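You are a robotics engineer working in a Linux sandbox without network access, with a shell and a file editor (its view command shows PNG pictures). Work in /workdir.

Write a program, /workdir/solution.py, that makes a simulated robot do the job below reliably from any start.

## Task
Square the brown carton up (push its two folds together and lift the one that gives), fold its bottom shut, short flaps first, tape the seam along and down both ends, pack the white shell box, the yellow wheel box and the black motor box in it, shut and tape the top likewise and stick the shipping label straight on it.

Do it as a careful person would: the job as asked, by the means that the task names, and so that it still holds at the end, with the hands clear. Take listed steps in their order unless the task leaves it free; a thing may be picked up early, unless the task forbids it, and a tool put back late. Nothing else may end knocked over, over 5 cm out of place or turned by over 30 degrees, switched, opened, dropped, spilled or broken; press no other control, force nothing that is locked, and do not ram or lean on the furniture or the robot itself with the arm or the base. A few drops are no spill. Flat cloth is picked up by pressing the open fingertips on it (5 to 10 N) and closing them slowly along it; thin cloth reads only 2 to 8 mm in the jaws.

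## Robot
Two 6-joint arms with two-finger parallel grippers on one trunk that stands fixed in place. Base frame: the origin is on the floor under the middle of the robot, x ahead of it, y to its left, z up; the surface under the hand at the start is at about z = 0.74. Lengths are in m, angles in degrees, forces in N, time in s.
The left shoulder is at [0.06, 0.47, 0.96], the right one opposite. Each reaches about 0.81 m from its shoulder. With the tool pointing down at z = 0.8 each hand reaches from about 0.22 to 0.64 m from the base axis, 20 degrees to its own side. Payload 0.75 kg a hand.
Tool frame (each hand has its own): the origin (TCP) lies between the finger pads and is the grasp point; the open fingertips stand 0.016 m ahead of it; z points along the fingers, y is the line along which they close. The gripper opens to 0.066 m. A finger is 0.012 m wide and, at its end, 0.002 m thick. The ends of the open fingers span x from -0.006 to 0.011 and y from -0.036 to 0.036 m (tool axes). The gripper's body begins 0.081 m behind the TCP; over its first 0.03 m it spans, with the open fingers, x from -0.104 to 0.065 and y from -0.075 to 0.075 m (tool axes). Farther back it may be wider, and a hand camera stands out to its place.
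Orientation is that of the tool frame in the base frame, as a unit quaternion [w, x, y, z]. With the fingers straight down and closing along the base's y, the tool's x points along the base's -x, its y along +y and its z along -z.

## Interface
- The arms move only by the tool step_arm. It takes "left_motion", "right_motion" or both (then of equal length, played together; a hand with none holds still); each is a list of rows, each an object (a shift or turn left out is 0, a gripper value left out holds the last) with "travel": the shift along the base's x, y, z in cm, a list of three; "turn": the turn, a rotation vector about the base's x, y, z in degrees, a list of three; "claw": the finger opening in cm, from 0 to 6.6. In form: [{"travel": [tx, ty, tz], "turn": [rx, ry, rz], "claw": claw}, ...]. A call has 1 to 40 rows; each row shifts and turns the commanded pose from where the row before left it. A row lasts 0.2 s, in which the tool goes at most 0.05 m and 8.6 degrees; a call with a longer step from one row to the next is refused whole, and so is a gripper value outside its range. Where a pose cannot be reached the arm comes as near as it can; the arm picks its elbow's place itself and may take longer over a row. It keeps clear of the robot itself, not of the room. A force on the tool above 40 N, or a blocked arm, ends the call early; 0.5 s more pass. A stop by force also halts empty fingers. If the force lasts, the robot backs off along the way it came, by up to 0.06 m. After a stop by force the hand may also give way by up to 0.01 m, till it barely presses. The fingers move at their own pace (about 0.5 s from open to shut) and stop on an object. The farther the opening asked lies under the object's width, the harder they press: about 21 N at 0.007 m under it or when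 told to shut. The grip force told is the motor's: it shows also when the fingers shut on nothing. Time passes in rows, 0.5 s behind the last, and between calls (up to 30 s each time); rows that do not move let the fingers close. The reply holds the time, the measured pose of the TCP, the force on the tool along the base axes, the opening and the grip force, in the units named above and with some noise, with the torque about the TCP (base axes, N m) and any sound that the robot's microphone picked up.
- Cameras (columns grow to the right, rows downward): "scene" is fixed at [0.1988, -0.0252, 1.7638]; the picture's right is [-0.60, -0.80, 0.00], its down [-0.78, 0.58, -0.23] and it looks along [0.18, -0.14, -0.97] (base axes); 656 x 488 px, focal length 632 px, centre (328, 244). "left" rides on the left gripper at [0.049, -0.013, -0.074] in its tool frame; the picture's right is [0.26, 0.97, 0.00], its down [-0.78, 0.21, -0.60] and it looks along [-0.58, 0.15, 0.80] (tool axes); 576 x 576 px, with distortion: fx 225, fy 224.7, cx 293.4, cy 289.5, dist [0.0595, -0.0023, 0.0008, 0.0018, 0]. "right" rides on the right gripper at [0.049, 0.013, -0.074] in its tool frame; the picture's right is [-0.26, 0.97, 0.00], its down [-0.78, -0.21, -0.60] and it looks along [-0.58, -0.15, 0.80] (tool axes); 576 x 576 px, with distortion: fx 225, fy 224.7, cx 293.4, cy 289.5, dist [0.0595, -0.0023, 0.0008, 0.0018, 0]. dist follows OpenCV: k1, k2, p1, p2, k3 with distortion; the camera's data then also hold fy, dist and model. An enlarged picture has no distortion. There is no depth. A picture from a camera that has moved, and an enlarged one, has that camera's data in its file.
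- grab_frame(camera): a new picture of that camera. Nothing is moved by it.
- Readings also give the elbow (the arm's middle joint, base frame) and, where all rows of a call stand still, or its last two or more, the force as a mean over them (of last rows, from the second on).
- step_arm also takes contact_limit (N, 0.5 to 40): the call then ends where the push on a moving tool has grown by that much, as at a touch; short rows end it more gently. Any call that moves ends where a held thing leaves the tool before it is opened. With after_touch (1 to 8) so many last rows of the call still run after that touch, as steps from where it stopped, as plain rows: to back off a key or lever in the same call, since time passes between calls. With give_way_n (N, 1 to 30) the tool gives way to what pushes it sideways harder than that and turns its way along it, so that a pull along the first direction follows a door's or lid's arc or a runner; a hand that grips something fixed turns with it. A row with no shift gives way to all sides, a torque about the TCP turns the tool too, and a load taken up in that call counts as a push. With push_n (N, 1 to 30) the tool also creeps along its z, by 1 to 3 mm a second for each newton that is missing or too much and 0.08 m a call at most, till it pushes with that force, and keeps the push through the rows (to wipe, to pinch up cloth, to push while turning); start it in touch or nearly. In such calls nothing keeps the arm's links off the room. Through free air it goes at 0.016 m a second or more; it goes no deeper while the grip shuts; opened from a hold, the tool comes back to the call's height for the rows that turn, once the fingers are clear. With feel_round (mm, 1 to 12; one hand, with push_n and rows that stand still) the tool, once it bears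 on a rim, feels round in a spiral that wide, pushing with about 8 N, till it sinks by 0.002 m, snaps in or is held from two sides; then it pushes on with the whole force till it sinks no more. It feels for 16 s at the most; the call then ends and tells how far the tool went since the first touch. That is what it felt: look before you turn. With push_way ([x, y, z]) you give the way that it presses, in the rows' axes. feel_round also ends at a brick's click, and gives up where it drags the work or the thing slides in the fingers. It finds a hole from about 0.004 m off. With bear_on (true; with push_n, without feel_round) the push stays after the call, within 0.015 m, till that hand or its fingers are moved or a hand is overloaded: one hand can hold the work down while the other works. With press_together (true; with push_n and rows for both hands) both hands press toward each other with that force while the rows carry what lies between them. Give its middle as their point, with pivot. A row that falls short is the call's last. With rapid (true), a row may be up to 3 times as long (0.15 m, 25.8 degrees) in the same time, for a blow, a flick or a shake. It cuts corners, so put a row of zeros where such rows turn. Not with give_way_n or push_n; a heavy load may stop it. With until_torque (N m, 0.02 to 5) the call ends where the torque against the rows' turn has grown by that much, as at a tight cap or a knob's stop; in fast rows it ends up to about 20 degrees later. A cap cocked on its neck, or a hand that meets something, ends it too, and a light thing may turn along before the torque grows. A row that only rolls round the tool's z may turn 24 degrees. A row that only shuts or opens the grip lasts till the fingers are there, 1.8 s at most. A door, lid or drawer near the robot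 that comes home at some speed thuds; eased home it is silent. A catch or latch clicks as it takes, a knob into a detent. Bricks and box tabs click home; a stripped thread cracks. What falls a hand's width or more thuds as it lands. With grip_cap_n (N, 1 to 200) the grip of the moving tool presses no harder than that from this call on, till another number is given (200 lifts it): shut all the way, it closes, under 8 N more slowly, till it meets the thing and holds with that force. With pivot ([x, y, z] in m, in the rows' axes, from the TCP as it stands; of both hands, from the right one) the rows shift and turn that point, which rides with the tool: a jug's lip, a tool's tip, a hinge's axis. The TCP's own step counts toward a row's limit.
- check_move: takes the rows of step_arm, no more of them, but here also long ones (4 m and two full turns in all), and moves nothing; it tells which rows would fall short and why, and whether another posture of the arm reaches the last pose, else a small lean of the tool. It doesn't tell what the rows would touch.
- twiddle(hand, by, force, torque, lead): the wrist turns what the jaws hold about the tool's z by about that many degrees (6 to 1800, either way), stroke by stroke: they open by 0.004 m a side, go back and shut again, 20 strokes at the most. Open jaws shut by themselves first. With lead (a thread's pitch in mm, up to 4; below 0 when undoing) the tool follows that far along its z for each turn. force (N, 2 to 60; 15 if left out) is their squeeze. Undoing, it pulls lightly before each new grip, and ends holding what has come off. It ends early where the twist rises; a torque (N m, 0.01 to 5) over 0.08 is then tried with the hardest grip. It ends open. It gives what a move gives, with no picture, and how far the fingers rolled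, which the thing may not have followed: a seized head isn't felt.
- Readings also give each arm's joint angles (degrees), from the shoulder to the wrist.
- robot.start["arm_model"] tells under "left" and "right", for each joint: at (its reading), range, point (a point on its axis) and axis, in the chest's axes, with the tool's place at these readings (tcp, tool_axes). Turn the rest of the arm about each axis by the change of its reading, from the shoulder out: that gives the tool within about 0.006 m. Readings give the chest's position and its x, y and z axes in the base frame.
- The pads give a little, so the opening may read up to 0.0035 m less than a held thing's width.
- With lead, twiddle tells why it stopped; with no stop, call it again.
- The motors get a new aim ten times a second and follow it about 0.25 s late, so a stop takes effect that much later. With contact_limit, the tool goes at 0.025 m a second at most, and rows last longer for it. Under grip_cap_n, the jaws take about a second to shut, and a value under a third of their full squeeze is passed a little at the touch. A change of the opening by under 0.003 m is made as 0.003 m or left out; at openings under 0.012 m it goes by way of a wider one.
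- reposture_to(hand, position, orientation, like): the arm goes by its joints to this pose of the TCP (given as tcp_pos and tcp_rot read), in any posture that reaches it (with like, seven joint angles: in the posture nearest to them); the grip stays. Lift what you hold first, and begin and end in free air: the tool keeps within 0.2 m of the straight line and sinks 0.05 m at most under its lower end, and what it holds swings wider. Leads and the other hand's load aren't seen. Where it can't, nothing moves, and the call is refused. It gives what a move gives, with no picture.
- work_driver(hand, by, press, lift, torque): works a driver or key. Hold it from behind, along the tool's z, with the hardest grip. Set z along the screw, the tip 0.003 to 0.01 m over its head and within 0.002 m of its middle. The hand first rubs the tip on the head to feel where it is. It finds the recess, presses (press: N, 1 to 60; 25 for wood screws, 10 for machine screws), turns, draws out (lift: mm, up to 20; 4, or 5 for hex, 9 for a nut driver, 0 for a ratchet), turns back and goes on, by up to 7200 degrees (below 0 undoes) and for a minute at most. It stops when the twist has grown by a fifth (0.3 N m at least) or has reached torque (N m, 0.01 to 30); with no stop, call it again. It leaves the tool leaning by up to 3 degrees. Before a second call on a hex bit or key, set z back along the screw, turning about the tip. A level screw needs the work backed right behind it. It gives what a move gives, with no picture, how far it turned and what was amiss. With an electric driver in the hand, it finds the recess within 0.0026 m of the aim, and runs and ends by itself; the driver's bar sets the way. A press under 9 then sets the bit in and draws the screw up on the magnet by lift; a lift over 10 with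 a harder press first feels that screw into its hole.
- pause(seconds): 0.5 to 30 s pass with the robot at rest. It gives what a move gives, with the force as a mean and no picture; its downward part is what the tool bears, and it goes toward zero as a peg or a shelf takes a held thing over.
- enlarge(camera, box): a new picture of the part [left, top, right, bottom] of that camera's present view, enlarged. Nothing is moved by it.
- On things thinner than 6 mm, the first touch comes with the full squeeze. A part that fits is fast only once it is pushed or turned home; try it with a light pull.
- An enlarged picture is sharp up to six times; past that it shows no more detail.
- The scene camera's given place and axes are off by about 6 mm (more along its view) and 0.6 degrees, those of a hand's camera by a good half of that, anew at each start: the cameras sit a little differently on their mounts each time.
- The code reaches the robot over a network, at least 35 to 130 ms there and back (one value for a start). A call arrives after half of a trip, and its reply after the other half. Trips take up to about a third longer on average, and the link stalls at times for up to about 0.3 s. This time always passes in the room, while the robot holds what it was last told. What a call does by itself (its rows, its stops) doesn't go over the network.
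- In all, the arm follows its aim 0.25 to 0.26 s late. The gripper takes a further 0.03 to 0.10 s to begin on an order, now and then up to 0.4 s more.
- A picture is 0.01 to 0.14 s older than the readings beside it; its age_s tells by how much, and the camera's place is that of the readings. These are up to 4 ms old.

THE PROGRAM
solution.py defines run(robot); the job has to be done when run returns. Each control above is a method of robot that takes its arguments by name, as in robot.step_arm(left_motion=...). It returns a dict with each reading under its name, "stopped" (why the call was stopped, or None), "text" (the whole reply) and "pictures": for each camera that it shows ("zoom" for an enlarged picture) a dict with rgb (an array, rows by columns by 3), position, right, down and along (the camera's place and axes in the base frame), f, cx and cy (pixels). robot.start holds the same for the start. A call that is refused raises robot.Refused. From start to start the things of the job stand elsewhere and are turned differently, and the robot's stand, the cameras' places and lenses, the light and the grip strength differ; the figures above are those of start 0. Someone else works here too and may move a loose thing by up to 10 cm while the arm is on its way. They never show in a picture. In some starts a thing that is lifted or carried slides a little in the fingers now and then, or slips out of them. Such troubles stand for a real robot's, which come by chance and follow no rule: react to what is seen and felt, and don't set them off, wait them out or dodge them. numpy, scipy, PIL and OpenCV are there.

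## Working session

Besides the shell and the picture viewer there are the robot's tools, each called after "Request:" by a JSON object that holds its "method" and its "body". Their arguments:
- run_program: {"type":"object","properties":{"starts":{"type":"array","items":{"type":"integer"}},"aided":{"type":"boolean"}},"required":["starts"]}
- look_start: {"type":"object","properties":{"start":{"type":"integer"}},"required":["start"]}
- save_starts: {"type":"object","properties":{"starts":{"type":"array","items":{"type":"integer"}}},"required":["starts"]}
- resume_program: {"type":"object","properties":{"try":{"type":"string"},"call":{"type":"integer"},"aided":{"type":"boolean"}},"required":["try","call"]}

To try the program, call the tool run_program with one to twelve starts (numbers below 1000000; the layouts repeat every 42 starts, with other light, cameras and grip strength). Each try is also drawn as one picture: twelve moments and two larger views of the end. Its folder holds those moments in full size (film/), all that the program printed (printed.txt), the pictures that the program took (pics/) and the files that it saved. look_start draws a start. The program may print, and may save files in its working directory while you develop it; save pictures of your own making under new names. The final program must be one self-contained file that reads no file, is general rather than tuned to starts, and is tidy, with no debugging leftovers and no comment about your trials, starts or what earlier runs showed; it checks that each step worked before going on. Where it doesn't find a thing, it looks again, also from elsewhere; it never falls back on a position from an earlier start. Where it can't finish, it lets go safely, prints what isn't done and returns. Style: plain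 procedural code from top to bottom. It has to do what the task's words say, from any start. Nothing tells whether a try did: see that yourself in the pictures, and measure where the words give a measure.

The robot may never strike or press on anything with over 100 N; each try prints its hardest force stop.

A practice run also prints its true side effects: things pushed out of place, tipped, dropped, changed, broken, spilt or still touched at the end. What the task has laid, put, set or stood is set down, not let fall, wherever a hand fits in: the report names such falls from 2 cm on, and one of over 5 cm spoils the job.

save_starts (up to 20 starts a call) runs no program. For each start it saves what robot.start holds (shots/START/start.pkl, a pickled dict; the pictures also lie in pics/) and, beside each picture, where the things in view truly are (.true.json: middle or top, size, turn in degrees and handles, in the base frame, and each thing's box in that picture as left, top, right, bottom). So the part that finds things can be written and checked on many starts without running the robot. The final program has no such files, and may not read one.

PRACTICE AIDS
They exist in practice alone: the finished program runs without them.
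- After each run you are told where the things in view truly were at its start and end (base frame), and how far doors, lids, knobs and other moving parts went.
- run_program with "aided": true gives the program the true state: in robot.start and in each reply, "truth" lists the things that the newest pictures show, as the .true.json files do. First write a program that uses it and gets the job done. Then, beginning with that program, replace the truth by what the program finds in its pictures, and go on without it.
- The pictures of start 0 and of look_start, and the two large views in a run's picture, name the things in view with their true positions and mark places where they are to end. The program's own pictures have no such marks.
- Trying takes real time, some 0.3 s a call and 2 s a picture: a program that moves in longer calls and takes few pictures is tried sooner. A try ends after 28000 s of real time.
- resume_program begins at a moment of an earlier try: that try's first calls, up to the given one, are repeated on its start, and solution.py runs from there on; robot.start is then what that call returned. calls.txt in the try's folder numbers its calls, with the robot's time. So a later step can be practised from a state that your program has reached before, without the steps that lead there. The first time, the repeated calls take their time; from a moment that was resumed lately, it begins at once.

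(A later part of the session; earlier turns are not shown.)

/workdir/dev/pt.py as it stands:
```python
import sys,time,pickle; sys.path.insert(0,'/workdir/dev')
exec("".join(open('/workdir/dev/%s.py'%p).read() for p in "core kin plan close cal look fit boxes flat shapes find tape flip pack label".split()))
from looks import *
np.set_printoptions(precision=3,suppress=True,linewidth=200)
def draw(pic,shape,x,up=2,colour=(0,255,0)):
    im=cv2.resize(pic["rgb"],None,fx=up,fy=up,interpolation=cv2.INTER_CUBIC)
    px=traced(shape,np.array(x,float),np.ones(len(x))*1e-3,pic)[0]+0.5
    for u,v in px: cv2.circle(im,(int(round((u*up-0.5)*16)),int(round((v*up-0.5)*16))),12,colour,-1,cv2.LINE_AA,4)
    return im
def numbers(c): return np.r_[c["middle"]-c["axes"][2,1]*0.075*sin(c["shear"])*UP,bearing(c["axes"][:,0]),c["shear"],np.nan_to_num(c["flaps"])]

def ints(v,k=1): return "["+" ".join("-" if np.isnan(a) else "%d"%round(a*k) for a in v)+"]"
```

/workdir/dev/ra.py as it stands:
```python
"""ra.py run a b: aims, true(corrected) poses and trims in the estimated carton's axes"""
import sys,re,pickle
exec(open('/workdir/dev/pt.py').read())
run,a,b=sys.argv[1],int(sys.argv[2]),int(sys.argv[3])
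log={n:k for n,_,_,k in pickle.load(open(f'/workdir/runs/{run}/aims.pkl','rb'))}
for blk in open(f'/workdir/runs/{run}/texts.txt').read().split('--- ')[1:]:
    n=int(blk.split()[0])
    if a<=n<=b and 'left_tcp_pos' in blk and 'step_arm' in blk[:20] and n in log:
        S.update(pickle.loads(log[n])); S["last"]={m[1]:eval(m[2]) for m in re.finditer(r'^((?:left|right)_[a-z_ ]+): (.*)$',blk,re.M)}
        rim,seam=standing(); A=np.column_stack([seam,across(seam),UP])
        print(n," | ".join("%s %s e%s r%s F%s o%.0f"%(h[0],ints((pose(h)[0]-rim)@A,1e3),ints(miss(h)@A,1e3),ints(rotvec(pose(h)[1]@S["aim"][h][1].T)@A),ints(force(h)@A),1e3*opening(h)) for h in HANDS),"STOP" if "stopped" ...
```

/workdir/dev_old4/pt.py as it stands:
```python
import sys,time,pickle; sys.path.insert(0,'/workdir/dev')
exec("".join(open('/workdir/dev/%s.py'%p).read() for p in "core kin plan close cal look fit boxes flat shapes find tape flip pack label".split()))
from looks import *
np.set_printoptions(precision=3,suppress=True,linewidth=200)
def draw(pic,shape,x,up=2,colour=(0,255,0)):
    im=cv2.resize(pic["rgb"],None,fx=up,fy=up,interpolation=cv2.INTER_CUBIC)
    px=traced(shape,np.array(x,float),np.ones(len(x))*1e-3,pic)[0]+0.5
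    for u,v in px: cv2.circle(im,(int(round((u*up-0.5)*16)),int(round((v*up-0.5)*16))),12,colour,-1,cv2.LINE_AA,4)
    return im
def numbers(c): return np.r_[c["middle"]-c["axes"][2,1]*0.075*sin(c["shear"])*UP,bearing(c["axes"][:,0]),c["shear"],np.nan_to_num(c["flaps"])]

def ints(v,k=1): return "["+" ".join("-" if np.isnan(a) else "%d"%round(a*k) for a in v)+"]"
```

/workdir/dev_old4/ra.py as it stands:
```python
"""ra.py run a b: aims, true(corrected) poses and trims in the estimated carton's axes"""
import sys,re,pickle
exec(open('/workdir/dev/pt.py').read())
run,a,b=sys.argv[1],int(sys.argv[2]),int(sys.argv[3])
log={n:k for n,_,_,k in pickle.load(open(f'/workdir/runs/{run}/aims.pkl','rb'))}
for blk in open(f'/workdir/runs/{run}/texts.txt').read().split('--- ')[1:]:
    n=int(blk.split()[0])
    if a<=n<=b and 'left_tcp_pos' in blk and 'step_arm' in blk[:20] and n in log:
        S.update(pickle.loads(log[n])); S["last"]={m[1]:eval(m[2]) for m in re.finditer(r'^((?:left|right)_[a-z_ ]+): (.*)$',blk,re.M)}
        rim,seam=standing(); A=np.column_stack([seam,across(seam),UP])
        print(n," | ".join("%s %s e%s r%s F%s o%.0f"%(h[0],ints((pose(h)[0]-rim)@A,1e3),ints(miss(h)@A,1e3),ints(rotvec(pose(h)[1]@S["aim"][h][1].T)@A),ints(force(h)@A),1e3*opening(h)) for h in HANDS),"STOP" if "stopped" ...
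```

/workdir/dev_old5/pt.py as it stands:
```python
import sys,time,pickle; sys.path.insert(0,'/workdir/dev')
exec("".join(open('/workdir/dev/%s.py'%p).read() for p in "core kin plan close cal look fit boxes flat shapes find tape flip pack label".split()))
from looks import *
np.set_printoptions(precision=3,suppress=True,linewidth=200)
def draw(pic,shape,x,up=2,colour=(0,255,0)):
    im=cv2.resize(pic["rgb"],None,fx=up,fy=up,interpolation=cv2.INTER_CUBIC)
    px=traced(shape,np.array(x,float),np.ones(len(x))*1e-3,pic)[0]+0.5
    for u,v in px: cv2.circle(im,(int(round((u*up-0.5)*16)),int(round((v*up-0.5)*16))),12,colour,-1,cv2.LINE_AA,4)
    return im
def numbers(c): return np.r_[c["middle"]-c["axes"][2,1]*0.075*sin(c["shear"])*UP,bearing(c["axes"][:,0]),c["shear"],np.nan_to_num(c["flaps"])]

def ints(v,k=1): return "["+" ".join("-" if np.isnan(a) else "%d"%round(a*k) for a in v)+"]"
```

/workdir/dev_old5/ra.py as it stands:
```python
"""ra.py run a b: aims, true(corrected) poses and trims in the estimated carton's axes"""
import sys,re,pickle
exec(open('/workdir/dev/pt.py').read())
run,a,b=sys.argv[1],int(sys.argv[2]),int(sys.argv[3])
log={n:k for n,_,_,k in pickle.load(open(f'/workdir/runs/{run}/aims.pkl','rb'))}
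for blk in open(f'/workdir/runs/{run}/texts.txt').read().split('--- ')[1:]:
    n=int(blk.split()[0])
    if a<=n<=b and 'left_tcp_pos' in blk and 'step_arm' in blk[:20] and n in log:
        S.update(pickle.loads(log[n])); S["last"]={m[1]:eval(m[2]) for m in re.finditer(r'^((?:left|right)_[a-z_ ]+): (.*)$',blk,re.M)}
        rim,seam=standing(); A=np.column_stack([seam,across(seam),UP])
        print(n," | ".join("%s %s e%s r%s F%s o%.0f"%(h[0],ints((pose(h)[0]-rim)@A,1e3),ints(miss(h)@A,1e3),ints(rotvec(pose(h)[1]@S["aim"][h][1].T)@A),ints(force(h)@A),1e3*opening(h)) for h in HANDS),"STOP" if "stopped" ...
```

```bash
cd /workdir; grep -B6 -A8 "!! call 57" runs/128_start9/log.txt | cut -c1-220; sed -n '/^--- 55/,/^--- 59/p' runs/128_start9/texts.txt | grep -E "^---|tcp_pos|force:|opening" | cut -c1-120; echo; grep -B3 -A14 "!! call 229" runs/128_start21/log.txt | cut -c1-160;  python3 dev/ra.py 128_start21 221 232 | cut -c1-200; grep -E " 2(2[0-9]|3[0-9]) est" runs/128_start21/side.txt
```

```text
   black [433 245 759] 49 q0.49 err [8 -3 1] -0.1 
   lie [462 -160 747] -95.0 th2 [0 0 -1 0] q[28 40] err [4 -4 1] -0.1 -0 [0 - -1 -]
## MARK get_bearings call 37 t=54.4
   white [414 104 774] -4 q0.66 err [6 -4 0] -0.9 moved [0 -1 0]
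   white [-83 -3 868] -90 q0.67 err [4 1 1] -0.1 moved [0 -3 1]
   yellow [288 264 755] 72 q0.51 err [7 -2 0] -0.7 moved [-1 0 0]
  !! call 57 stopped in row 5 (left hand): the force on the tool passed its limit at 40 N (the readings are from after the stop); the commanded pose is now the measured one
   yellow [318 191 753] 71 q0.52 err [8 -2 -2] -0.2 moved [30 -73 -2]
   yellow [317 190 755] 71 q0.54 err [7 -3 0] 0.0 moved [-1 0 2]
   yellow [5 48 850] -90 q0.55 err [4 1 2] -0.0 moved [-1 3 2]
   black [433 245 757] 48 q0.51 err [8 -3 -1] -0.6 moved [0 0 -1]
   black [7 -67 852] -89 q0.47 err [3 0 1] -0.2 moved [1 -2 1]
## MARK clear_table call 95 t=190.1
   lie [461 -159 745] -95.2 th1 [0 0 0 0] q[35 36] err [4 -3 -2] -0.4 -1 [0 0 0 0]
   lie [356 -107 746] -91.3 th1 [0 0 0 0] q[35 35] err [4 -5 -1] -0.3 -1 [- 0 0 0]
--- 55 step_arm
left_tcp_pos: [0.2827, 0.2721, 0.8377]
left_ft_force: [3.1, -3.5, -1.4]
left_opening: 0.056
left_gripper_force: 0.0
right_tcp_pos: [0.2975, -0.4126, 1.0981]
right_ft_force: [0.7, 0.0, 0.1]
right_opening: 0.0661
right_gripper_force: 0.1
--- 56 grab_frame
--- 57 step_arm
left_tcp_pos: [0.289, 0.2669, 0.784]
left_ft_force: [-2.6, 0.7, 8.0]
left_opening: 0.0557
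left_gripper_force: 0.0
right_tcp_pos: [0.2975, -0.4126, 1.0981]
right_ft_force: [-0.4, -0.6, 0.5]
right_opening: 0.0661
right_gripper_force: 0.0
--- 58 reposture_to
left_tcp_pos: [0.289, 0.2668, 0.7841]
left_ft_force: [-1.8, 0.9, 7.2]
left_opening: 0.056
left_gripper_force: 0.0
right_tcp_pos: [0.2975, -0.4126, 1.0981]
right_ft_force: [-0.5, 0.1, 0.3]
right_opening: 0.0661
right_gripper_force: 0.0
--- 59 reposture_to
--- 550 step_arm
left_tcp_pos: [0.3268, -0.0964, 0.9098]
left_ft_force: [-0.3, 0.7, -3.8]
left_opening: 0.0661
left_gripper_force: 0.0
right_tcp_pos: [0.3879, -0.3117, 1.1482]
right_ft_force: [6.3, 0.2, -0.1]
right_opening: 0.0216
right_gripper_force: 32.3
--- 551 step_arm
left_tcp_pos: [0.3268, -0.0965, 0.9117]
left_ft_force: [0.3, -0.2, -3.0]
left_opening: 0.0661
left_gripper_force: 0.0
right_tcp_pos: [0.4587, -0.4587, 1.0782]
right_ft_force: [-7.9, -0.4, -8.8]
right_opening: 0.0216
right_gripper_force: 32.0
--- 552 step_arm
left_tcp_pos: [0.3268, -0.0967, 0.9122]
left_ft_force: [0.9, -0.1, -2.9]
left_opening: 0.0661
left_gripper_force: 0.0
right_tcp_pos: [0.4585, -0.4568, 1.079]
right_ft_force: [-6.1, 0.1, -7.3]
right_opening: 0.0216
right_gripper_force: 32.6
--- 553 step_arm
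left_tcp_pos: [0.327, -0.0977, 0.9157]
left_ft_force: [2.5, -2.0, -2.5]
left_opening: 0.0661
left_gripper_force: 0.1
right_tcp_pos: [0.4595, -0.4562, 1.077]
right_ft_force: [0.6, 0.2, -5.4]
right_opening: 0.0216
right_gripper_force: 32.7
--- 554 step_arm
left_tcp_pos: [0.327, -0.0978, 0.9161]
left_ft_force: [1.9, -1.8, -2.4]
left_opening: 0.0661
left_gripper_force: 0.1
right_tcp_pos: [0.4588, -0.4568, 1.0772]
right_ft_force: [4.7, 0.5, -5.2]
right_opening: 0.0216
right_gripper_force: 32.7
--- 555 step_arm
left_tcp_pos: [0.3269, -0.0978, 0.9163]
left_ft_force: [0.9, -2.7, -2.1]
left_opening: 0.0661
left_gripper_force: 0.0
right_tcp_pos: [0.4577, -0.458, 1.0776]
right_ft_force: [0.4, 0.0, -6.3]
right_opening: 0.0216
right_gripper_force: 32.0
--- 556 step_arm
left_tcp_pos: [0.3267, -0.0981, 0.9174]
left_ft_force: [2.5, -2.6, -2.2]
left_opening: 0.0661
left_gripper_force: 0.1
right_tcp_pos: [0.4659, -0.4568, 0.9139]
right_ft_force: [8.4, 1.1, -3.1]
right_opening: 0.0216
right_gripper_force: 32.4
--- 557 step_arm
left_tcp_pos: [0.3267, -0.0982, 0.9179]
left_ft_force: [1.4, -1.5, -1.1]
left_mean force: [1.47, -2.13, -1.85]
left_opening: 0.0661
left_gripper_force: 0.1
right_tcp_pos: [0.4657, -0.4572, 0.914]
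right_ft_force: [6.1, 0.4, -4.3]
right_mean force: [6.37, 0.56, -3.91]
right_opening: 0.0218
right_gripper_force: 13.3
--- 558 step_arm
left_tcp_pos: [0.3268, -0.0983, 0.919]
left_ft_force: [0.9, -1.5, -1.2]
left_opening: 0.0661
left_gripper_force: 0.0
right_tcp_pos: [0.396, -0.4738, 0.7696]
right_ft_force: [0.7, -1.0, 5.1]
right_opening: 0.0218
right_gripper_force: 14.3
--- 559 step_arm
left_tcp_pos: [0.3268, -0.0984, 0.9194]
left_ft_force: [1.4, -2.5, -1.6]
left_mean force: [1.44, -2.34, -1.43]
left_opening: 0.0661
left_gripper_force: 0.0
right_tcp_pos: [0.3955, -0.4738, 0.7691]
right_ft_force: [0.2, 0.2, 2.7]
right_mean force: [0.99, -0.54, 2.63]
right_opening: 0.0448
right_gripper_force: 0.1
--- 560 step_arm
left_tcp_pos: [0.3266, -0.0985, 0.9201]
left_ft_force: [2.1, -2.7, -1.3]
left_opening: 0.0661
left_gripper_force: 0.1
right_tcp_pos: [0.3993, -0.471, 0.8837]
right_ft_force: [-0.7, -1.2, -3.8]
right_opening: 0.0448
right_gripper_force: 0.0
--- 561 step_arm
left_tcp_pos: [0.3266, -0.0985, 0.9203]
left_ft_force: [1.8, -2.1, -0.9]
left_opening: 0.0661
left_gripper_force: 0.0
right_tcp_pos: [0.399, -0.4684, 0.8829]
right_ft_force: [5.5, -0.4, -0.2]
right_opening: 0.0448
right_gripper_force: 0.1
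--- 562 step_arm
left_tcp_pos: [0.3266, -0.0985, 0.9204]
left_ft_force: [2.1, -1.7, -1.6]
left_opening: 0.0661
left_gripper_force: 0.0
right_tcp_pos: [0.3979, -0.4691, 0.8817]
right_ft_force: [4.8, 0.3, 1.1]
right_opening: 0.0448
right_gripper_force: 0.0
--- 563 grab_frame
--- 564 step_arm
left_tcp_pos: [0.3263, -0.0985, 0.9903]
left_ft_force: [-0.9, 0.1, -4.4]
left_opening: 0.0661
left_gripper_force: 0.1
right_tcp_pos: [0.3995, -0.4691, 0.9614]
right_ft_force: [-0.4, -1.3, -4.4]
right_opening: 0.0448
right_gripper_force: 0.0
--- 565 step_arm
left_tcp_pos: [0.3699, -0.024, 1.0227]
left_ft_force: [-1.4, 1.2, -4.0]
left_opening: 0.0661
left_gripper_force: 0.0
right_tcp_pos: [0.3707, -0.2728, 1.0303]
right_ft_force: [-4.9, -1.7, -2.4]
right_opening: 0.0658
right_gripper_force: 0.0
--- 566 step_arm
left_tcp_pos: [0.3687, -0.0247, 1.0226]
left_ft_force: [7.1, -8.5, 3.4]
left_opening: 0.0661
left_gripper_force: 0.0
right_tcp_pos: [0.3684, -0.2715, 1.031]
right_ft_force: [7.0, 1.9, 0.4]
right_opening: 0.0658
right_gripper_force: 0.1
--- 567 grab_frame
--- 568 grab_frame
--- 569 step_arm
left_tcp_pos: [0.3682, -0.0246, 1.0227]
left_ft_force: [5.6, -5.6, 2.5]
left_opening: 0.0661
left_gripper_force: 0.1
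right_tcp_pos: [0.3116, -0.2194, 0.9757]
right_ft_force: [6.3, 1.5, 0.8]
right_opening: 0.0048
right_gripper_force: 0.1
--- 570 step_arm
left_tcp_pos: [0.368, -0.0244, 1.0227]
left_ft_force: [4.1, -5.1, 1.7]
left_opening: 0.0661
left_gripper_force: 0.1
right_tcp_pos: [0.3255, -0.204, 0.9196]
right_ft_force: [-3.9, -2.4, 1.3]
right_opening: 0.0048
right_gripper_force: 0.0
--- 571 step_arm
left_tcp_pos: [0.3679, -0.0244, 1.0227]
left_ft_force: [4.2, -5.8, 0.2]
left_opening: 0.0661
left_gripper_force: 0.1
right_tcp_pos: [0.3347, -0.194, 0.9137]
right_ft_force: [-4.8, -3.4, -0.2]
right_opening: 0.0048
right_gripper_force: 0.0
--- 572 step_arm
left_tcp_pos: [0.3678, -0.0244, 1.0229]
left_ft_force: [5.2, -3.8, 1.9]
left_opening: 0.0661
left_gripper_force: 0.1
right_tcp_pos: [0.3425, -0.188, 0.904]
right_ft_force: [-3.7, -3.0, 1.2]
right_opening: 0.0048
right_gripper_force: 0.0
--- 573 step_arm
left_tcp_pos: [0.3678, -0.0244, 1.023]
left_ft_force: [3.7, -4.3, 1.5]
left_opening: 0.0661
left_gripper_force: 0.3
right_tcp_pos: [0.3497, -0.1805, 0.8924]
right_ft_force: [-5.6, -5.2, 2.6]
right_opening: 0.0045
right_gripper_force: 0.2
--- 574 step_arm
left_tcp_pos: [0.3677, -0.0244, 1.0231]
left_ft_force: [3.9, -4.7, 0.1]
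left_opening: 0.0661
left_gripper_force: 0.0
right_tcp_pos: [0.3542, -0.1763, 0.8794]
right_ft_force: [-5.9, -4.7, 3.7]
right_opening: 0.0045
right_gripper_force: 0.1
--- 575 step_arm
left_tcp_pos: [0.3676, -0.0244, 1.0232]
left_ft_force: [4.2, -4.1, -0.5]
left_opening: 0.0661
left_gripper_force: 0.0
right_tcp_pos: [0.3571, -0.1741, 0.8681]
right_ft_force: [-0.8, -3.6, 9.1]
right_opening: 0.0048
right_gripper_force: 0.1
--- 576 step_arm
left_tcp_pos: [0.3678, -0.0248, 1.0232]
left_ft_force: [4.5, -4.4, 0.7]
left_opening: 0.0661
left_gripper_force: 0.1
right_tcp_pos: [0.3602, -0.1711, 0.8674]
right_ft_force: [-4.4, -7.2, 23.4]
right_opening: 0.0048
right_gripper_force: 0.0
--- 577 step_arm
left_tcp_pos: [0.3561, -0.0481, 0.9619]
left_ft_force: [6.1, -7.2, 0.1]
left_opening: 0.0661
left_gripper_force: 0.2
right_tcp_pos: [0.3604, -0.1711, 0.8673]
right_ft_force: [-6.1, -7.2, 26.2]
right_opening: 0.0048
right_gripper_force: 0.0
--- 578 step_arm
left_tcp_pos: [0.3559, -0.0482, 0.9629]
left_ft_force: [-0.5, 0.6, -3.5]
left_opening: 0.0661
left_gripper_force: 0.1
right_tcp_pos: [0.3604, -0.1711, 0.8673]
right_ft_force: [-6.2, -6.7, 25.8]
right_opening: 0.0048
right_gripper_force: 0.1
--- 579 step_arm
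left_tcp_pos: [0.3562, -0.0494, 0.9663]
left_ft_force: [-2.3, 3.2, -3.2]
left_opening: 0.0661
left_gripper_force: 0.0
right_tcp_pos: [0.3604, -0.1711, 0.8673]
right_ft_force: [-6.9, -6.6, 26.8]
right_opening: 0.0048
right_gripper_force: 0.1
--- 580 step_arm
left_tcp_pos: [0.3462, -0.0635, 0.9151]
left_ft_force: [-4.0, 6.4, 0.6]
left_opening: 0.0661
left_gripper_force: 0.0
right_tcp_pos: [0.3605, -0.1711, 0.8673]
right_ft_force: [-4.3, -6.7, 26.7]
right_opening: 0.0048
right_gripper_force: 0.0
--- 581 step_arm
left_tcp_pos: [0.3372, -0.0743, 0.9101]
left_ft_force: [-4.8, 6.0, 0.4]
left_opening: 0.0661
left_gripper_force: 0.0
right_tcp_pos: [0.3605, -0.1711, 0.8673]
right_ft_force: [-5.3, -7.5, 26.2]
right_opening: 0.0048
right_gripper_force: 0.3
--- 582 step_arm
left_tcp_pos: [0.33, -0.0833, 0.8967]
left_ft_force: [-5.1, 7.2, 1.1]
left_opening: 0.0661
left_gripper_force: 0.1
right_tcp_pos: [0.3605, -0.1711, 0.8673]
right_ft_force: [-5.4, -6.5, 26.2]
right_opening: 0.0048
right_gripper_force: 0.1
--- 583 step_arm
left_tcp_pos: [0.3256, -0.0913, 0.8881]
left_ft_force: [-1.5, 4.0, 3.5]
left_opening: 0.0661
left_gripper_force: 0.0
right_tcp_pos: [0.3605, -0.1711, 0.8673]
right_ft_force: [-4.7, -6.7, 25.9]
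right_opening: 0.0048
right_gripper_force: 0.1
--- 584 step_arm
left_tcp_pos: [0.3208, -0.0956, 0.8727]
left_ft_force: [2.9, 0.2, 4.1]
left_opening: 0.0661
left_gripper_force: 0.1
right_tcp_pos: [0.3605, -0.1711, 0.8673]
right_ft_force: [-5.8, -8.3, 27.0]
right_opening: 0.0048
right_gripper_force: 0.0
--- 585 step_arm
left_tcp_pos: [0.3187, -0.0974, 0.8603]
left_ft_force: [1.7, 3.1, 8.3]
left_opening: 0.0661
left_gripper_force: 0.2
right_tcp_pos: [0.3605, -0.1711, 0.8672]
right_ft_force: [-5.8, -6.3, 27.7]
right_opening: 0.0048
right_gripper_force: 0.0
--- 586 step_arm
left_tcp_pos: [0.3227, -0.1084, 0.8601]
left_ft_force: [-3.3, 5.4, 19.8]
left_opening: 0.0658
left_gripper_force: 0.0
right_tcp_pos: [0.3606, -0.1716, 0.867]
right_ft_force: [-5.5, -4.4, 26.1]
right_opening: 0.0048
right_gripper_force: 0.3
--- 587 step_arm
left_tcp_pos: [0.3269, -0.1108, 0.8601]
left_ft_force: [-2.2, 4.9, 19.2]
left_opening: 0.0661
left_gripper_force: 0.1
right_tcp_pos: [0.3289, -0.2035, 0.9317]
right_ft_force: [5.0, 3.4, -0.8]
right_opening: 0.0048
right_gripper_force: 0.1
--- 588 step_arm
left_tcp_pos: [0.3274, -0.111, 0.8601]
left_ft_force: [-1.8, 3.8, 18.6]
left_opening: 0.0661
left_gripper_force: 0.0
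right_tcp_pos: [0.3632, -0.2658, 1.0308]
right_ft_force: [-6.4, -1.6, -2.2]
right_opening: 0.0661
right_gripper_force: 0.2
--- 589 step_arm
left_tcp_pos: [0.3277, -0.111, 0.8601]
left_ft_force: [-1.5, 3.2, 19.1]
left_opening: 0.0661
left_gripper_force: 0.0
right_tcp_pos: [0.3624, -0.2671, 1.0313]
right_ft_force: [6.8, 2.5, 0.6]
right_opening: 0.0661
right_gripper_force: 0.0
--- 590 step_arm

## MARK shut True call 206 t=382.4
   gun [299 -476 768] 7 q0.59 err [1 2 -1] -0.3 moved [0 1 -1]
## MARK fetch_gun True call 220 t=417.4
  !! call 229 stopped in row 2 (right hand): the force on the tool passed its limit at 40 N (the readings are from after the stop); the commanded pose is now th
   wall 1 42 [-45 0 5]
   wall 1 42 [-40 0 5]
   wall 1 42 [-35 0 5]
Taping broken off: the tape doesn't take.
## MARK lay_tape False call 268 t=471.6
   gun [305 -474 768] 10 q0.60 err [2 2 -1] 0.2 moved [5 2 0]
## MARK put_gun_back call 278 t=496.8
   std [342 -135 867] -32.6 th94 [90 90 90 91] q[30 32 26] err [3 1 2] -0.0 1 [2 1 38 38]
   std [341 -133 864] -32.2 th92 [90 89 90 89] q[44 38] err [2 3 -2] -0.1 0 [0 -1 0 -1]
## MARK shut True call 306 t=538.4
   gun [305 -474 768] 10 q0.60 err [2 2 -1] 0.3 moved [0 0 0]
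## MARK fetch_gun True call 319 t=572.5
   wall 1 50 [-45 47 0]
   wall 1 50 [-10 20 0]
221 l [-49 6 22] e[13 -6 6] r[-4 -4 1] F[0 0 17] o66 | r [268 -44 182] e[1 -2 -1] r[-1 0 0] F[-11 -6 -9] o22 
222 l [-49 6 22] e[13 -6 5] r[-4 -4 1] F[-1 0 17] o66 | r [268 -41 182] e[0 1 -1] r[-1 0 0] F[-11 -7 -10] o22 
224 l [-49 6 22] e[13 -6 5] r[-4 -4 1] F[-1 1 17] o66 | r [302 -12 89] e[0 1 -2] r[-1 -1 0] F[-14 -7 -5] o22 
226 l [-49 6 22] e[13 -6 5] r[-4 -4 1] F[0 0 18] o66 | r [296 -12 58] e[3 1 -32] r[-2 1 0] F[19 11 -5] o22 
228 l [-49 6 22] e[13 -6 5] r[-4 -4 1] F[0 1 17] o66 | r [292 -12 46] e[4 0 -45] r[-3 3 0] F[33 17 -8] o22 
229 l [-49 6 22] e[13 -6 6] r[-4 -4 1] F[-1 1 4] o66 | r [291 -14 39] e[4 -1 -51] r[-3 3 0] F[-12 -6 -5] o22 STOP
232 l [-50 7 22] e[12 -6 5] r[-4 -4 2] F[-1 0 17] o66 | r [280 -16 75] e[8 -5 -15] r[-1 -1 0] F[14 6 -5] o22 
145,-45,0   224 est [145 3 -37] o21.9 M [-28] 
137,-45,0   226 est [135 1 -62] o21.9 M [-15] 
131,-45,0   228 est [127 -1 -69] o21.9 M [-27] 
125,-48,2   231 est [129 -7 -81] o21.9 M [-6] 
125,-50,3   232 est [121 -1 -48] o22.0 M [-72] 
125,-51,4   233 est [120 -1 -47] o22.0 M [-78] 
125,-52,5   234 est [117 -1 -45] o22.4 M [-82] 
125,-54,6   235 est [114 -2 -45] o22.6 M [-99] 
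125,-56,7   236 est [109 -2 -44] o22.6 M [-94] 
125,-57,8   237 est [108 -1 -44] o22.6 M [-114] 
125,-58,9   238 est [102 -2 -44] o22.6 M [-122] 
125,-60,10  239 est [98 -2 -43] o22.6 M [-115] 
```

```bash
cd /workdir; for r in $(ls runs | grep ^128); do echo "== $r"; grep -B2 -A3 "MARK pack" runs/$r/log.txt | grep -E "std|!!" | cut -c1-120; done; echo; for r in $(ls runs | grep ^128); do grep -B1 -m1 "MARK stand " runs/$r/log.txt | head -1| cut -c1-120; grep -A1 -m1 "MARK crease" runs/$r/log.txt | tail -1| cut -c1-120; done
```

```text
== 128_start1
   std [365 -154 793] -43.9 th92 [0 1 -48 -51] q[42] err [3 -2 0] -0.3 -0 [0 -1 1 -1]
   std [363 -156 794] -42.9 th92 [1 1 -8 -2] q[35] err [3 -1 1] -0.2 -0 [1 -1 1 -2]
   std [360 -157 793] -42.3 th92 [58 54 -7 -2] q[41] err [2 -1 0] -0.2 0 [1 0 1 -2]
== 128_start12
   std [367 -152 788] -44.3 th92 [-1 0 -49 -53] q[40] err [2 2 -5] 0.5 -0 [-1 0 -2 -1]
   std [363 -154 792] -44.4 th93 [-1 0 -8 0] q[36] err [2 2 -1] 0.4 -0 [-1 0 -1 -1]
   std [362 -155 788] -43.2 th92 [56 54 -6 -1] q[40] err [2 3 -5] 0.6 -0 [0 -1 1 -1]
== 128_start14
   std [371 -146 789] -44.5 th92 [-1 2 -48 -51] q[40] err [-2 -2 -4] -0.4 -0 [-1 1 -1 0]
   std [374 -142 791] -45.4 th92 [0 1 2 -9] q[36] err [-1 -2 -2] -0.3 -0 [0 0 -1 -1]
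  !! call 440 stopped in row 10 (left hand): the force on the tool passed its limit at 41 N (the readings are from after
  !! call 445 stopped in row 4 (left hand): the force on the tool passed its limit at 47 N (the readings are from after 
== 128_start2
   std [366 -150 795] -43.9 th90 [1 1 -48 -49] q[41] err [1 -3 2] -0.6 -0 [1 0 0 1]
   std [366 -151 795] -43.3 th91 [1 0 -5 -6] q[33] err [2 -2 3] -0.8 0 [1 0 1 -1]
   std [366 -149 795] -43.5 th91 [56 54 -5 -6] q[35] err [3 -3 2] -0.6 0 [2 1 1 -1]
== 128_start21
   std [358 -146 793] -44.0 th88 [1 1 -48 -48] q[41] err [1 1 0] 0.0 -0 [1 1 0 0]
   std [357 -149 794] -43.2 th88 [2 0 -6 -1] q[35] err [1 -1 1] -0.3 0 [2 0 -2 0]
   std [357 -147 793] -42.8 th88 [57 58 -5 -2] q[39] err [2 1 1] -0.2 0 [0 2 0 -1]
== 128_start26
   std [365 -150 793] -44.1 th89 [0 -1 -48 -49] q[41] err [-3 -3 0] -0.6 -0 [0 -1 -1 0]
   std [361 -153 796] -42.9 th89 [0 -1 -9 3] q[38] err [-3 -3 3] -0.6 -0 [0 -1 -1 1]
   std [361 -154 794] -42.4 th89 [56 56 -8 1] q[39] err [-3 -2 1] -0.6 -0 [0 1 0 -1]
== 128_start3
   std [367 -149 791] -43.8 th91 [0 1 -51 -53] q[43] err [1 0 -1] 0.2 -0 [0 -1 -1 0]
   std [365 -149 791] -43.2 th91 [0 1 -5 -2] q[34] err [2 1 -2] 0.3 -0 [0 0 0 -1]
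   std [363 -150 791] -42.8 th91 [57 56 -5 -2] q[40] err [1 1 -2] 0.2 -0 [0 0 0 -1]
== 128_start38
   std [367 -153 791] -44.4 th92 [-1 -1 -50 -53] q[34] err [0 -1 -1] 0.2 -0 [-1 -1 -1 -1]
   std [363 -157 793] -44.7 th93 [-1 -1 -7 1] q[31] err [0 0 0] 0.3 0 [-1 -1 0 -1]
   std [362 -156 791] -43.5 th92 [56 55 -6 -1] q[36] err [0 1 -1] 0.1 -1 [-1 0 1 -1]
== 128_start4
   std [366 -145 791] -44.3 th88 [0 1 -49 -50] q[36] err [2 0 -1] -0.4 -0 [0 1 -1 -1]
   std [365 -146 792] -44.1 th88 [0 1 -5 -2] q[32] err [2 0 -1] -0.5 -0 [0 1 1 -2]
   std [363 -146 792] -44.1 th88 [58 55 -5 -2] q[38] err [2 0 0] -0.3 0 [1 0 1 -2]
== 128_start7
   std [361 -149 792] -44.0 th90 [-1 -1 -47 -51] q[38] err [0 0 -1] 0.1 -0 [-1 -1 -1 -1]
   std [363 -148 794] -44.4 th90 [-1 -1 4 -5] q[39] err [0 0 1] -0.0 -0 [-1 -1 -1 -1]
  !! call 425 stopped in row 10 (left hand): the force on the tool passed its limit at 40 N (the readings are from after
  !! call 430 stopped in row 4 (left hand): the force on the tool passed its limit at 42 N (the readings are from after 
== 128_start9
   std [365 -152 794] -43.0 th92 [-1 1 -48 -50] q[42] err [4 -3 2] -0.4 -0 [-1 -1 0 -1]
   std [364 -154 795] -43.0 th92 [-1 0 -6 -1] q[34] err [4 -3 2] -0.4 -0 [-1 -1 0 -1]
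   std [365 -153 794] -40.7 th92 [56 57 -5 -1] q[35] err [4 -2 1] -0.4 -1 [-1 1 1 -1]

   std [378 -157 867] -45.1 th78 [1 -2 0 -6] q[35] err [1 -3 1] -0.2 -0 [1 -2 -1 0]
   std [378 -157 867] -44.6 th89 [59 56 2 -8] q[39] err [2 0 1] -0.2 0 [1 1 1 -1]
   std [377 -158 865] -45.2 th80 [-1 -2 0 -1] q[36] err [2 2 -1] 0.3 -0 [-1 -2 -1 6]
   std [375 -160 863] -44.9 th89 [54 56 0 -6] q[41] err [1 1 -4] 0.3 -0 [-2 0 -1 1]
   std [379 -159 863] -45.5 th78 [0 -1 -1 -5] q[38] err [-2 -3 -3] -0.4 -0 [0 -1 -2 1]
   std [377 -157 863] -46.5 th91 [60 57 -1 -6] q[39] err [-2 -3 -4] -0.4 0 [1 0 -2 1]
   std [374 -149 868] -45.5 th86 [0 1 1 -8] q[34] err [2 -1 2] -0.8 -0 [0 1 1 -1]
   std [371 -147 868] -46.2 th90 [60 58 1 -8] q[33] err [2 -2 2] -0.6 0 [1 1 0 -1]
   std [380 -156 868] -46.5 th79 [1 0 2 -4] q[36] err [1 1 2] -1.0 1 [1 0 2 3]
   std [377 -155 867] -45.3 th88 [60 57 -2 -7] q[36] err [0 0 0] -0.3 0 [0 1 -2 1]
   std [381 -155 868] -46.0 th78 [0 0 1 -8] q[35] err [-3 -2 1] -0.5 -0 [0 0 1 -1]
   std [378 -157 867] -47.4 th91 [58 57 -1 -6] q[34] err [-4 -4 1] -0.7 -0 [1 1 -1 1]
   std [380 -155 868] -45.4 th78 [-1 -2 2 -2] q[36] err [1 0 2] -0.1 0 [-1 -2 1 5]
   std [379 -155 866] -45.9 th89 [55 56 -1 -7] q[40] err [0 0 -1] 0.1 0 [-2 0 -1 0]
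   std [372 -145 867] -45.1 th88 [-1 -1 0 -9] q[33] err [0 -1 0] 0.4 -0 [-1 -1 -1 -1]
   std [372 -144 866] -45.4 th90 [56 57 1 -10] q[33] err [0 0 0] 0.3 -0 [-2 0 0 -1]
   std [377 -153 866] -44.6 th77 [-1 1 1 -8] q[34] err [2 1 -1] -0.4 0 [-1 1 1 -1]
   std [374 -150 867] -45.7 th90 [58 59 0 -7] q[36] err [1 0 0] -0.8 1 [-1 1 0 -1]
   std [381 -153 868] -45.4 th78 [-1 -2 2 -6] q[35] err [0 -1 2] -0.1 -0 [-1 -2 1 2]
   std [377 -153 866] -45.5 th91 [55 55 0 -7] q[36] err [-1 -1 -1] 0.1 -0 [-2 1 -1 0]
   std [377 -156 868] -45.2 th77 [-1 -2 -1 -7] q[35] err [3 -5 1] -0.4 -0 [-1 -2 -1 0]
   std [377 -151 868] -45.2 th89 [57 57 1 -8] q[34] err [4 -3 1] -0.5 -1 [-2 1 1 -1]
```

```bash
cd /workdir; cat dev/shapes.py; sed -n 1,137p dev/fit.py; grep -l "left the tool" runs/*/log.txt | tail -12 | tr '\n' ' '
```

```text
BOARD = 0.0035
# how far the two short flaps and the two long flaps are folded in
OPEN, CREASED, CAUGHT, SHUT = np.array([[0.0, 0, 0, 0], [57, 57, 0, 0], [85, 85, 35, 35], [90, 90, 90, 90]])
LABEL = np.array([0.09, 0.06, 0.0002])


def carton_from(x, lying, far):
    """A carton's state from its place, its bearing, the angle between its walls and the angles of the flaps at one end."""
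    return {"middle": np.array(x[:3]) + lying * 0.075 * sin(x[4]) * UP, "axes": rot(UP, x[3]) @ rot([1, 0, 0], 90 * lying),
            "shear": x[4], "flaps": np.array(x[5:9]), "lying": lying, "far": far}


def carton_numbers(carton):
    """The numbers of a carton that rests on the table."""
    height = BOARD if carton["lying"] else 0.0515 + 0.075 * cos(carton["far"][0])
    return np.r_[carton["middle"][:2], TABLE + height, bearing(carton["axes"][:, 0]), carton["shear"], carton["flaps"]]


def carton_boards(carton):
    ways = np.array([[1.0, 0, 0], heading(carton["shear"])])
    parts = []
    for k, (side, way, width, half, gap) in enumerate(2 * [(0.11 * ways[0], ways[1], 0.15, 0.047, 0.008)]
                                                      + 2 * [(0.075 * ways[1], -ways[0], 0.22, 0.0512, 0.0055)]):
        out = (-1) ** k * np.array([way[1], -way[0], 0])
        middle = (-1) ** k * side + BOARD / 2 * out
        parts.append((middle, [way, out, UP], (width, BOARD, 2 * half)))
        for end, angle in ((UP, carton["flaps"][k]), (-UP, carton["far"][k])):
            onward, face = cos(angle) * end - sin(angle) * out, cos(angle) * out + sin(angle) * end
            parts.append((middle + half * end + 0.038 * onward, [way, face, onward], (width - gap, BOARD, 0.076)))
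    return [solid(carton["middle"] + carton["axes"] @ centre, carton["axes"] @ np.transpose(axes), size) for centre, axes, size in parts]


def carton_shape(carton):
    """The carton's shape from its numbers; those left out stay as they are."""
    numbers, behind = carton_numbers(carton), [corners(thing) for thing in others()]
    return lambda x: wired(carton_boards(carton_from(np.r_[x, numbers[len(x):]], carton["lying"], carton["far"])), behind)


def gun_shape(handle, axes):
    """The gun's handle, and the rings on its roll."""
    edges, bodies = wired([solid(handle + 0.005 * axes[:, 0], axes, (0.1275, 0.0216, 0.026))])
    circle = np.array([heading(angle) for angle in range(0, 361, 10)])
    rings = [handle + ([0.1295, 0.0265, height] + radius * arc) @ axes.T for radius, height, arc in (
        (0.0546, 0.024, circle), (0.038, 0.024, circle), (0.0367, 0.024, circle), (0.014, 0.0285, circle[::2]),
        (0.0546, -0.024, circle[17:21]))]
    return np.vstack([edges] + [np.stack([ring[:-1], ring[1:]], 1) for ring in rings]), bodies


def solids_of(name, x):
    """The room that a thing takes up, by parts. The feeder's place is that of its label, the gun's that of its handle."""
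    origin, axes = np.array(x[:3]), rot(UP, x[3])
    parts = {"feeder": {"feeder": ((0, 0, 0), LABEL), "housing": ((0.0425, 0, -0.0385), (0.108, 0.118, 0.073))},
             "gun": {"gun": ((0, 0, 0), (0.14, 0.024, 0.03)), "roll": ((0.1295, 0.0265, 0), (0.1, 0.1, 0.058))}}
    return {part: solid(origin + axes @ offset, axes, size)
            for part, (offset, size) in parts.get(name, {name: ((0, 0, 0), BOX_SIZES.get(name, LABEL))}).items()}


def shape_of(name):
    """A thing's shape from its place and bearing."""
    if name == "gun":
        return lambda x: gun_shape(np.array(x[:3]), rot(UP, x[3]))
    behind = [corners(board) for board in carton_boards(S["carton"])] if "carton" in S and name != "label" else []
    return lambda x: wired(solids_of(name, x).values(), behind)


def numbers_of(thing):
    return np.r_[thing["centre"], bearing(thing["axes"][:, 0])]


TURNS = 12  # directions in which edges are told apart
CUBE_EDGES = np.array([(i, i | bit) for i in range(8) for bit in (1, 2, 4) if not i & bit])
PLAIN = 51  # of 255: what a place without an edge scores on the whole
DICE = np.random.default_rng(0)


def corners(thing):
    return thing["centre"] + block(*[(-half, half) for half in thing["size"] / 2]) @ thing["axes"].T


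def wired(solids, behind=()):
    """A shape: the edges of these solids, and the bodies that may hide them."""
    bodies = np.array([corners(thing) for thing in solids])
    return bodies[:, CUBE_EDGES].reshape(-1, 2, 3), np.array([*bodies, *behind])


def hidden(eye, points, bodies):
    sides = bodies[:, [1, 2, 4]] - bodies[:, :1]
    inverse, margin = np.linalg.inv(sides), 0.0004 / np.linalg.norm(sides, axis=2)
    start = np.einsum("ni,nij->nj", eye - bodies[:, 0], inverse)
    way = np.float32(inverse.transpose(2, 0, 1)) @ np.float32(points - eye).T + 1e-9
    one, two = [np.float32(face - start).T[..., None] / way for face in (margin, 1 - margin)]
    enter, leave = np.minimum(one, two).max(0), np.maximum(one, two).min(0)
    return ((enter < np.minimum(leave, 1)) & (leave > 0)).any(0)


def edge_map(pic, blur):
    """How much each pixel looks like a straight edge: one map for each direction, one below the other."""
    if "edges" not in pic:
        light = np.log(pic["rgb"].astype(np.float32) + 15) @ np.complex64([0.3 + 0.8j, 0.5 + 0.4j, 0.2 - 1.2j])
        waves = fft.fft2(np.pad(light, 12, "edge"))
        v, u = np.meshgrid(*[np.float32(2 * np.pi * fft.fftfreq(n)) for n in waves.shape], indexing="ij", sparse=True)
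        slopes = []
        for angle in np.arange(TURNS) * 180 / TURNS:
            along, aside = u * cos(angle) + v * sin(angle), v * cos(angle) - u * sin(angle)
            kernel = aside * np.exp(-0.5 * np.minimum((3.2 * along) ** 2 + (0.85 * aside) ** 2, 30))
            slopes.append(np.abs(fft.ifft2(waves * kernel))[12:-12, 12:-12])
        around = np.sqrt(cv2.GaussianBlur(sum(slope ** 2 for slope in slopes) / TURNS, (0, 0), 2.5) + 0.004 ** 2)
        free = cv2.erode(pic["mask"], np.ones((5, 5), np.uint8)) > 0
        pic["edges"] = np.vstack([np.uint8(np.where(free, np.minimum(85 * slope / around, 255), PLAIN)) for slope in slopes])
    return cv2.GaussianBlur(pic["edges"], (0, 0), blur) if blur else pic["edges"]


def traced(shape, x, spread, pic):
    """Pixels along the shape's visible edges, how they move with its numbers, and where their direction's map begins."""
    edges, bodies = shape(x)
    lengths = np.linalg.norm(np.diff(project(pic, edges), axis=1)[:, 0], axis=1)
    counts = np.where(np.linalg.norm(edges[:, 1] - edges[:, 0], axis=1) > 0.00355, np.minimum(lengths / 5 + 1, 60), 0).astype(int)
    which = np.repeat(np.arange(len(edges)), counts)
    share = ((np.arange(len(which)) - (np.cumsum(counts) - counts)[which] + 0.5) / counts[which])[:, None]

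    def points(edges, onward=0.0):
        return edges[which, 0] + (share + onward) * (edges[which, 1] - edges[which, 0])

    pixels, (height, width) = project(pic, points(edges)), pic["mask"].shape
    seen = ((pixels > 2) & (pixels < [width - 2, height - 2])).all(1)
    seen[seen] = pic["mask"][tuple(pixels[seen, ::-1].astype(int).T)] > 0
    seen[seen] = ~hidden(pic["position"], points(edges)[seen], bodies)
    which, share, pixels = which[seen], share[seen], pixels[seen]
    slopes = np.zeros((len(spread), *pixels.shape))
    for k, step in enumerate(np.diag(spread)):
        slopes[k] = (project(pic, points(shape(x + 0.1 * step)[0])) - pixels) / 0.1
    du, dv = (project(pic, points(edges, 0.01)) - pixels).T
    return pixels - 0.5, slopes, np.round(np.arctan2(dv, du) / np.pi * TURNS) % TURNS * height


def agreement(trace, edges, steps):
    """For each step in the shape's numbers: how much of an edge there is at the traced pixels in all."""
    pixels, slopes, first_row = trace
    if not len(pixels):
        return np.zeros(len(steps))
    u, v = [np.float32(pixels[:, k]) + np.float32(steps) @ np.float32(slopes[..., k]) for k in (0, 1)]
    v = np.float32(first_row) + np.clip(v, 0, len(edges) // TURNS - 1)
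    found = cv2.remap(edges, u, v, cv2.INTER_LINEAR, borderValue=PLAIN)
    return (found.sum(1, dtype=float) - PLAIN * len(pixels)) / 255


def fit(shape, guess, spread, pics):
    """The numbers, near the guess, with which a shape's edges match the pictures best; and how well they do, up to 1."""
    guess, spread = np.array(guess, float), np.array(spread, float)
    x = guess
    for scale, blur in ((1, 2.5), (0.4, 1.2), (0.15, 0)):
        traces, maps = [traced(shape, x, spread, pic) for pic in pics], [edge_map(pic, blur) for pic in pics]
        count = sum(len(trace[0]) for trace in traces) + 20

        def worth(steps):
            found = sum(agreement(trace, edges, steps) for trace, edges in zip(traces, maps))
            return found / count - 0.002 * np.sum((steps + (x - guess) / spread) ** 2, axis=1)

        steps = DICE.normal(size=(1500 if scale == 1 else 200, len(x))) * scale
        steps[0] = 0
        for shrink in 0.6 ** np.arange(1, 9):
            best = steps[np.argsort(-worth(steps))[:20]]
            mixed = DICE.choice(best[:8], 200) + 0.6 * (DICE.choice(best, 200) - DICE.choice(best, 200))
            jumps = DICE.normal(size=mixed.shape) * scale * np.where(DICE.random(mixed.shape) < 0.7 / len(x), 1, 0.2 * shrink)
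            steps = np.vstack([best, mixed + jumps])
        quality, x = worth(best[:1])[0], x + best[0] * spread
    return x, quality


def plan_view(pics, centre, span):
    """The pictures laid over each other, as seen from far above; what lies at the centre's height is sharp."""
    size = np.round(np.array(span) / 0.001).astype(int)
    plan = {"position": centre + 100 * UP, "right": heading(0), "down": heading(-90), "along": -UP, "f": 100 / 0.002,
            "cx": size[0] / 2, "cy": size[1] / 2}
    points = on_level(plan, np.stack(np.meshgrid(*map(np.arange, size)), -1) + 0.5, centre[2])
    total, weights = 0, 0.001
    for pic in pics:
        pixels, offset = np.float32(project(pic, points) - 0.5), pic["position"] - points
        free = cv2.erode(cv2.remap(pic["mask"], pixels, None, cv2.INTER_NEAREST), np.ones((9, 9), np.uint8))
        weight = cv2.blur(free, (9, 9)) * np.sqrt(pic["f"]) * np.maximum(offset[..., 2], 0) ** 2 / np.linalg.norm(offset, axis=-1) ** 3
        total, weights = total + weight[..., None] * cv2.remap(pic["rgb"], pixels, None, cv2.INTER_LINEAR), weights + weight
    return {**plan, "rgb": total / weights[..., None], "mask": np.uint8(weights > 500)}


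def candidates(shape, centre, span, yaws, pics):
    """The likeliest places and bearings of a shape within this span of the centre."""
    points = shape([*centre, 0])[0].reshape(-1, 3)
    margin = np.linalg.norm((points - centre)[:, :2], axis=1).max()
    plan = plan_view(pics, level(centre, points[:, 2].max() - 0.002), np.add(span, margin))
    steps = np.array(list(itertools.product(*[np.arange(-half, half, 0.004) for half in span])))
    edges, scores = edge_map(plan, 1.2), []
    for yaw in yaws:
        pixels, slopes, rows = traced(lambda xy: shape([*xy, centre[2], yaw]), centre[:2], [1, 1], plan)
        lengthwise = rows == round(-yaw / 180 * TURNS) % TURNS * len(plan["mask"])
        means = [np.concatenate([agreement((pixels[part], slopes[:, part], rows[part]), edges, some)
                                 for some in np.array_split(steps, 12)]) / (part.sum() + 1) for part in (lengthwise, ~lengthwise)]
        scores.append(np.minimum(*means) + 0.25 * sum(means))
    scores = np.array(scores)
    best, found = scores.max(0), []
    for _ in range(5):
        k = best.argmax()
        found.append([*(centre[:2] + steps[k]), centre[2], yaws[scores[:, k].argmax()]])
        best[np.linalg.norm(steps - steps[k], axis=1) < 0.015] = -1
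    return found
runs/101_start0/log.txt runs/101_start10/log.txt runs/101_start16/log.txt runs/101_start29/log.txt runs/101_start32/log.txt runs/101_start33/log.txt runs/106_start29/log.txt runs/121_start0/log.txt runs/121_start16/log.txt runs/122_start0/log.txt runs/122_start16/log.txt runs/128_start1/log.txt 
```

```bash
cd /workdir; for f in $(grep -l "left the tool" runs/1[0-2]*/log.txt); do grep -H -B1 -A3 "thud" $f | cut -c1-150 | sed 's#runs/##; s#/log.txt##' | head -6; done 2>/dev/null | head -60; ls runs/128_start1/film
```

```text
121_start0-   whole False
121_start0:  !! call 868 heard: thud / stopped in row 6 (right hand): the held thing left the tool; the commanded pose is now the measure
121_start0-  !! call 870 stopped in row 24 (right hand): the force on the tool passed its limit at 46 N (the readings are from after the 
121_start0-   gun [373 -549 767] 10 q0.59 err [11 6 -2] 1.6 moved [38 24 0]
121_start0-   std [320 -81 865] -36.1 th90 [87 94 90 89] q[36] err [6 4 -1] 0.6 0 [-2 4 2 0]
128_start1-## MARK fetch_gun True call 520 t=856.2
128_start1:  !! call 521 heard: thud / stopped in row 12 (right hand): the held thing left the tool; the commanded pose is now the measur
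128_start1-   GUN NOT SEEN q0.07
128_start1-Taping broken off: the gun has slipped.
128_start1-## MARK lay_tape False call 527 t=874.4
00_0s.png
01_53s.png
02_101s.png
03_152s.png
04_197s.png
05_296s.png
06_373s.png
07_513s.png
08_641s.png
09_885s.png
10_947s.png
11_995s.png
```

```bash
cd /workdir; grep -H "left the tool" runs/1[0-2]*/log.txt | grep "right hand" | cut -c1-120 | sed 's#runs/##; s#/log.txt##'; tail -22 runs/128_start1/log.txt | cut -c1-160; ls runs/128_start1/pics | tail -8
```

```text
100_start10:  !! call 93 stopped in row 2 (right hand): the held thing left the tool; the commanded pose is
100_start10:  !! call 111 stopped in row 2 (right hand): the held thing left the tool; the commanded pose i
100_start10:  !! call 129 stopped in row 2 (right hand): the held thing left the tool; the commanded pose i
101_start0:  !! call 162 stopped in row 2 (right hand): the held thing left the tool; the commanded pose is
101_start16:  !! call 170 stopped in row 1 (right hand): the held thing left the tool; the commanded pose i
101_start32:  !! call 164 stopped in row 2 (right hand): the held thing left the tool; the commanded pose i
101_start33:  !! call 153 stopped in row 2 (right hand): the held thing left the tool; the commanded pose i
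106_start29:  !! call 166 stopped in row 1 (right hand): the held thing left the tool; the commanded pose i
121_start0:  !! call 180 stopped in row 1 (right hand): the held thing left the tool; the commanded pose is
121_start0:  !! call 559 stopped in row 6 (right hand): the held thing left the tool; the commanded pose is
121_start0:  !! call 868 heard: thud / stopped in row 6 (right hand): the held thing left the tool; the com
121_start16:  !! call 193 stopped in row 1 (right hand): the held thing left the tool; the commanded pose i
122_start0:  !! call 880 stopped in row 10 (right hand): the held thing left the tool; the commanded pose i
122_start16:  !! call 720 stopped in row 32 (right hand): the held thing left the tool; the commanded pose 
128_start1:  !! call 521 heard: thud / stopped in row 12 (right hand): the held thing left the tool; the co
## MARK crease_short_flaps call 441 t=743.2
   std [360 -157 793] -42.3 th92 [58 54 -7 -2] q[41] err [2 -1 0] -0.2 0 [1 0 1 -2]
## MARK catch_short_flaps True call 460 t=765.4
   std [362 -157 793] -41.6 th92 [85 98 58 9] q[37 27] err [3 0 1] -0.2 -0 [-1 -7 1 -1]
   std [363 -157 791] -40.8 th92 [90 89 18 90] q[39] err [3 -1 -1] -0.1 -0 [0 -1 2 0]
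   std [361 -157 794] -41.0 th92 [90 91 89 88] q[45 35] err [2 -1 2] -0.3 -0 [0 1 0 -2]
## MARK shut True call 505 t=822.2
   gun [358 -527 770] 7 q0.58 err [2 -1 1] -0.3 moved [0 -1 0]
## MARK fetch_gun True call 520 t=856.2
  !! call 521 heard: thud / stopped in row 12 (right hand): the held thing left the tool; the commanded pose is now the measured one
   GUN NOT SEEN q0.07
Taping broken off: the gun has slipped.
## MARK lay_tape False call 527 t=874.4
   gun [374 -496 771] 55 q0.07 no truth moved [16 32 1]
   gun [375 -497 771] 54 q0.08 no truth moved [18 30 1]
SEARCH gun
   gun [337 -251 768] -41 q0.12 err [-262 -48 -4] -80.0 TILT 90 moved [-21 276 -2]
   gun [359 -240 770] -39 q0.10 err [-240 -37 -2] -77.6 TILT 90 moved [1 287 0]
   gun [262 -237 769] -47 q0.11 err [-337 -34 -3] -85.5 TILT 90 moved [-96 290 -1]
   gun [507 -320 769] 39 q0.10 err [-92 -117 -3] -0.2 TILT 90 moved [149 207 0]
Stopped, as the gun can't be found. Not done: shutting and taping the top, sticking the label on.
## END call 598 rss 357
629_right.json
629_right.png
633_right.json
633_right.png
637_right.json
637_right.png
642_scene.json
642_scene.png
```

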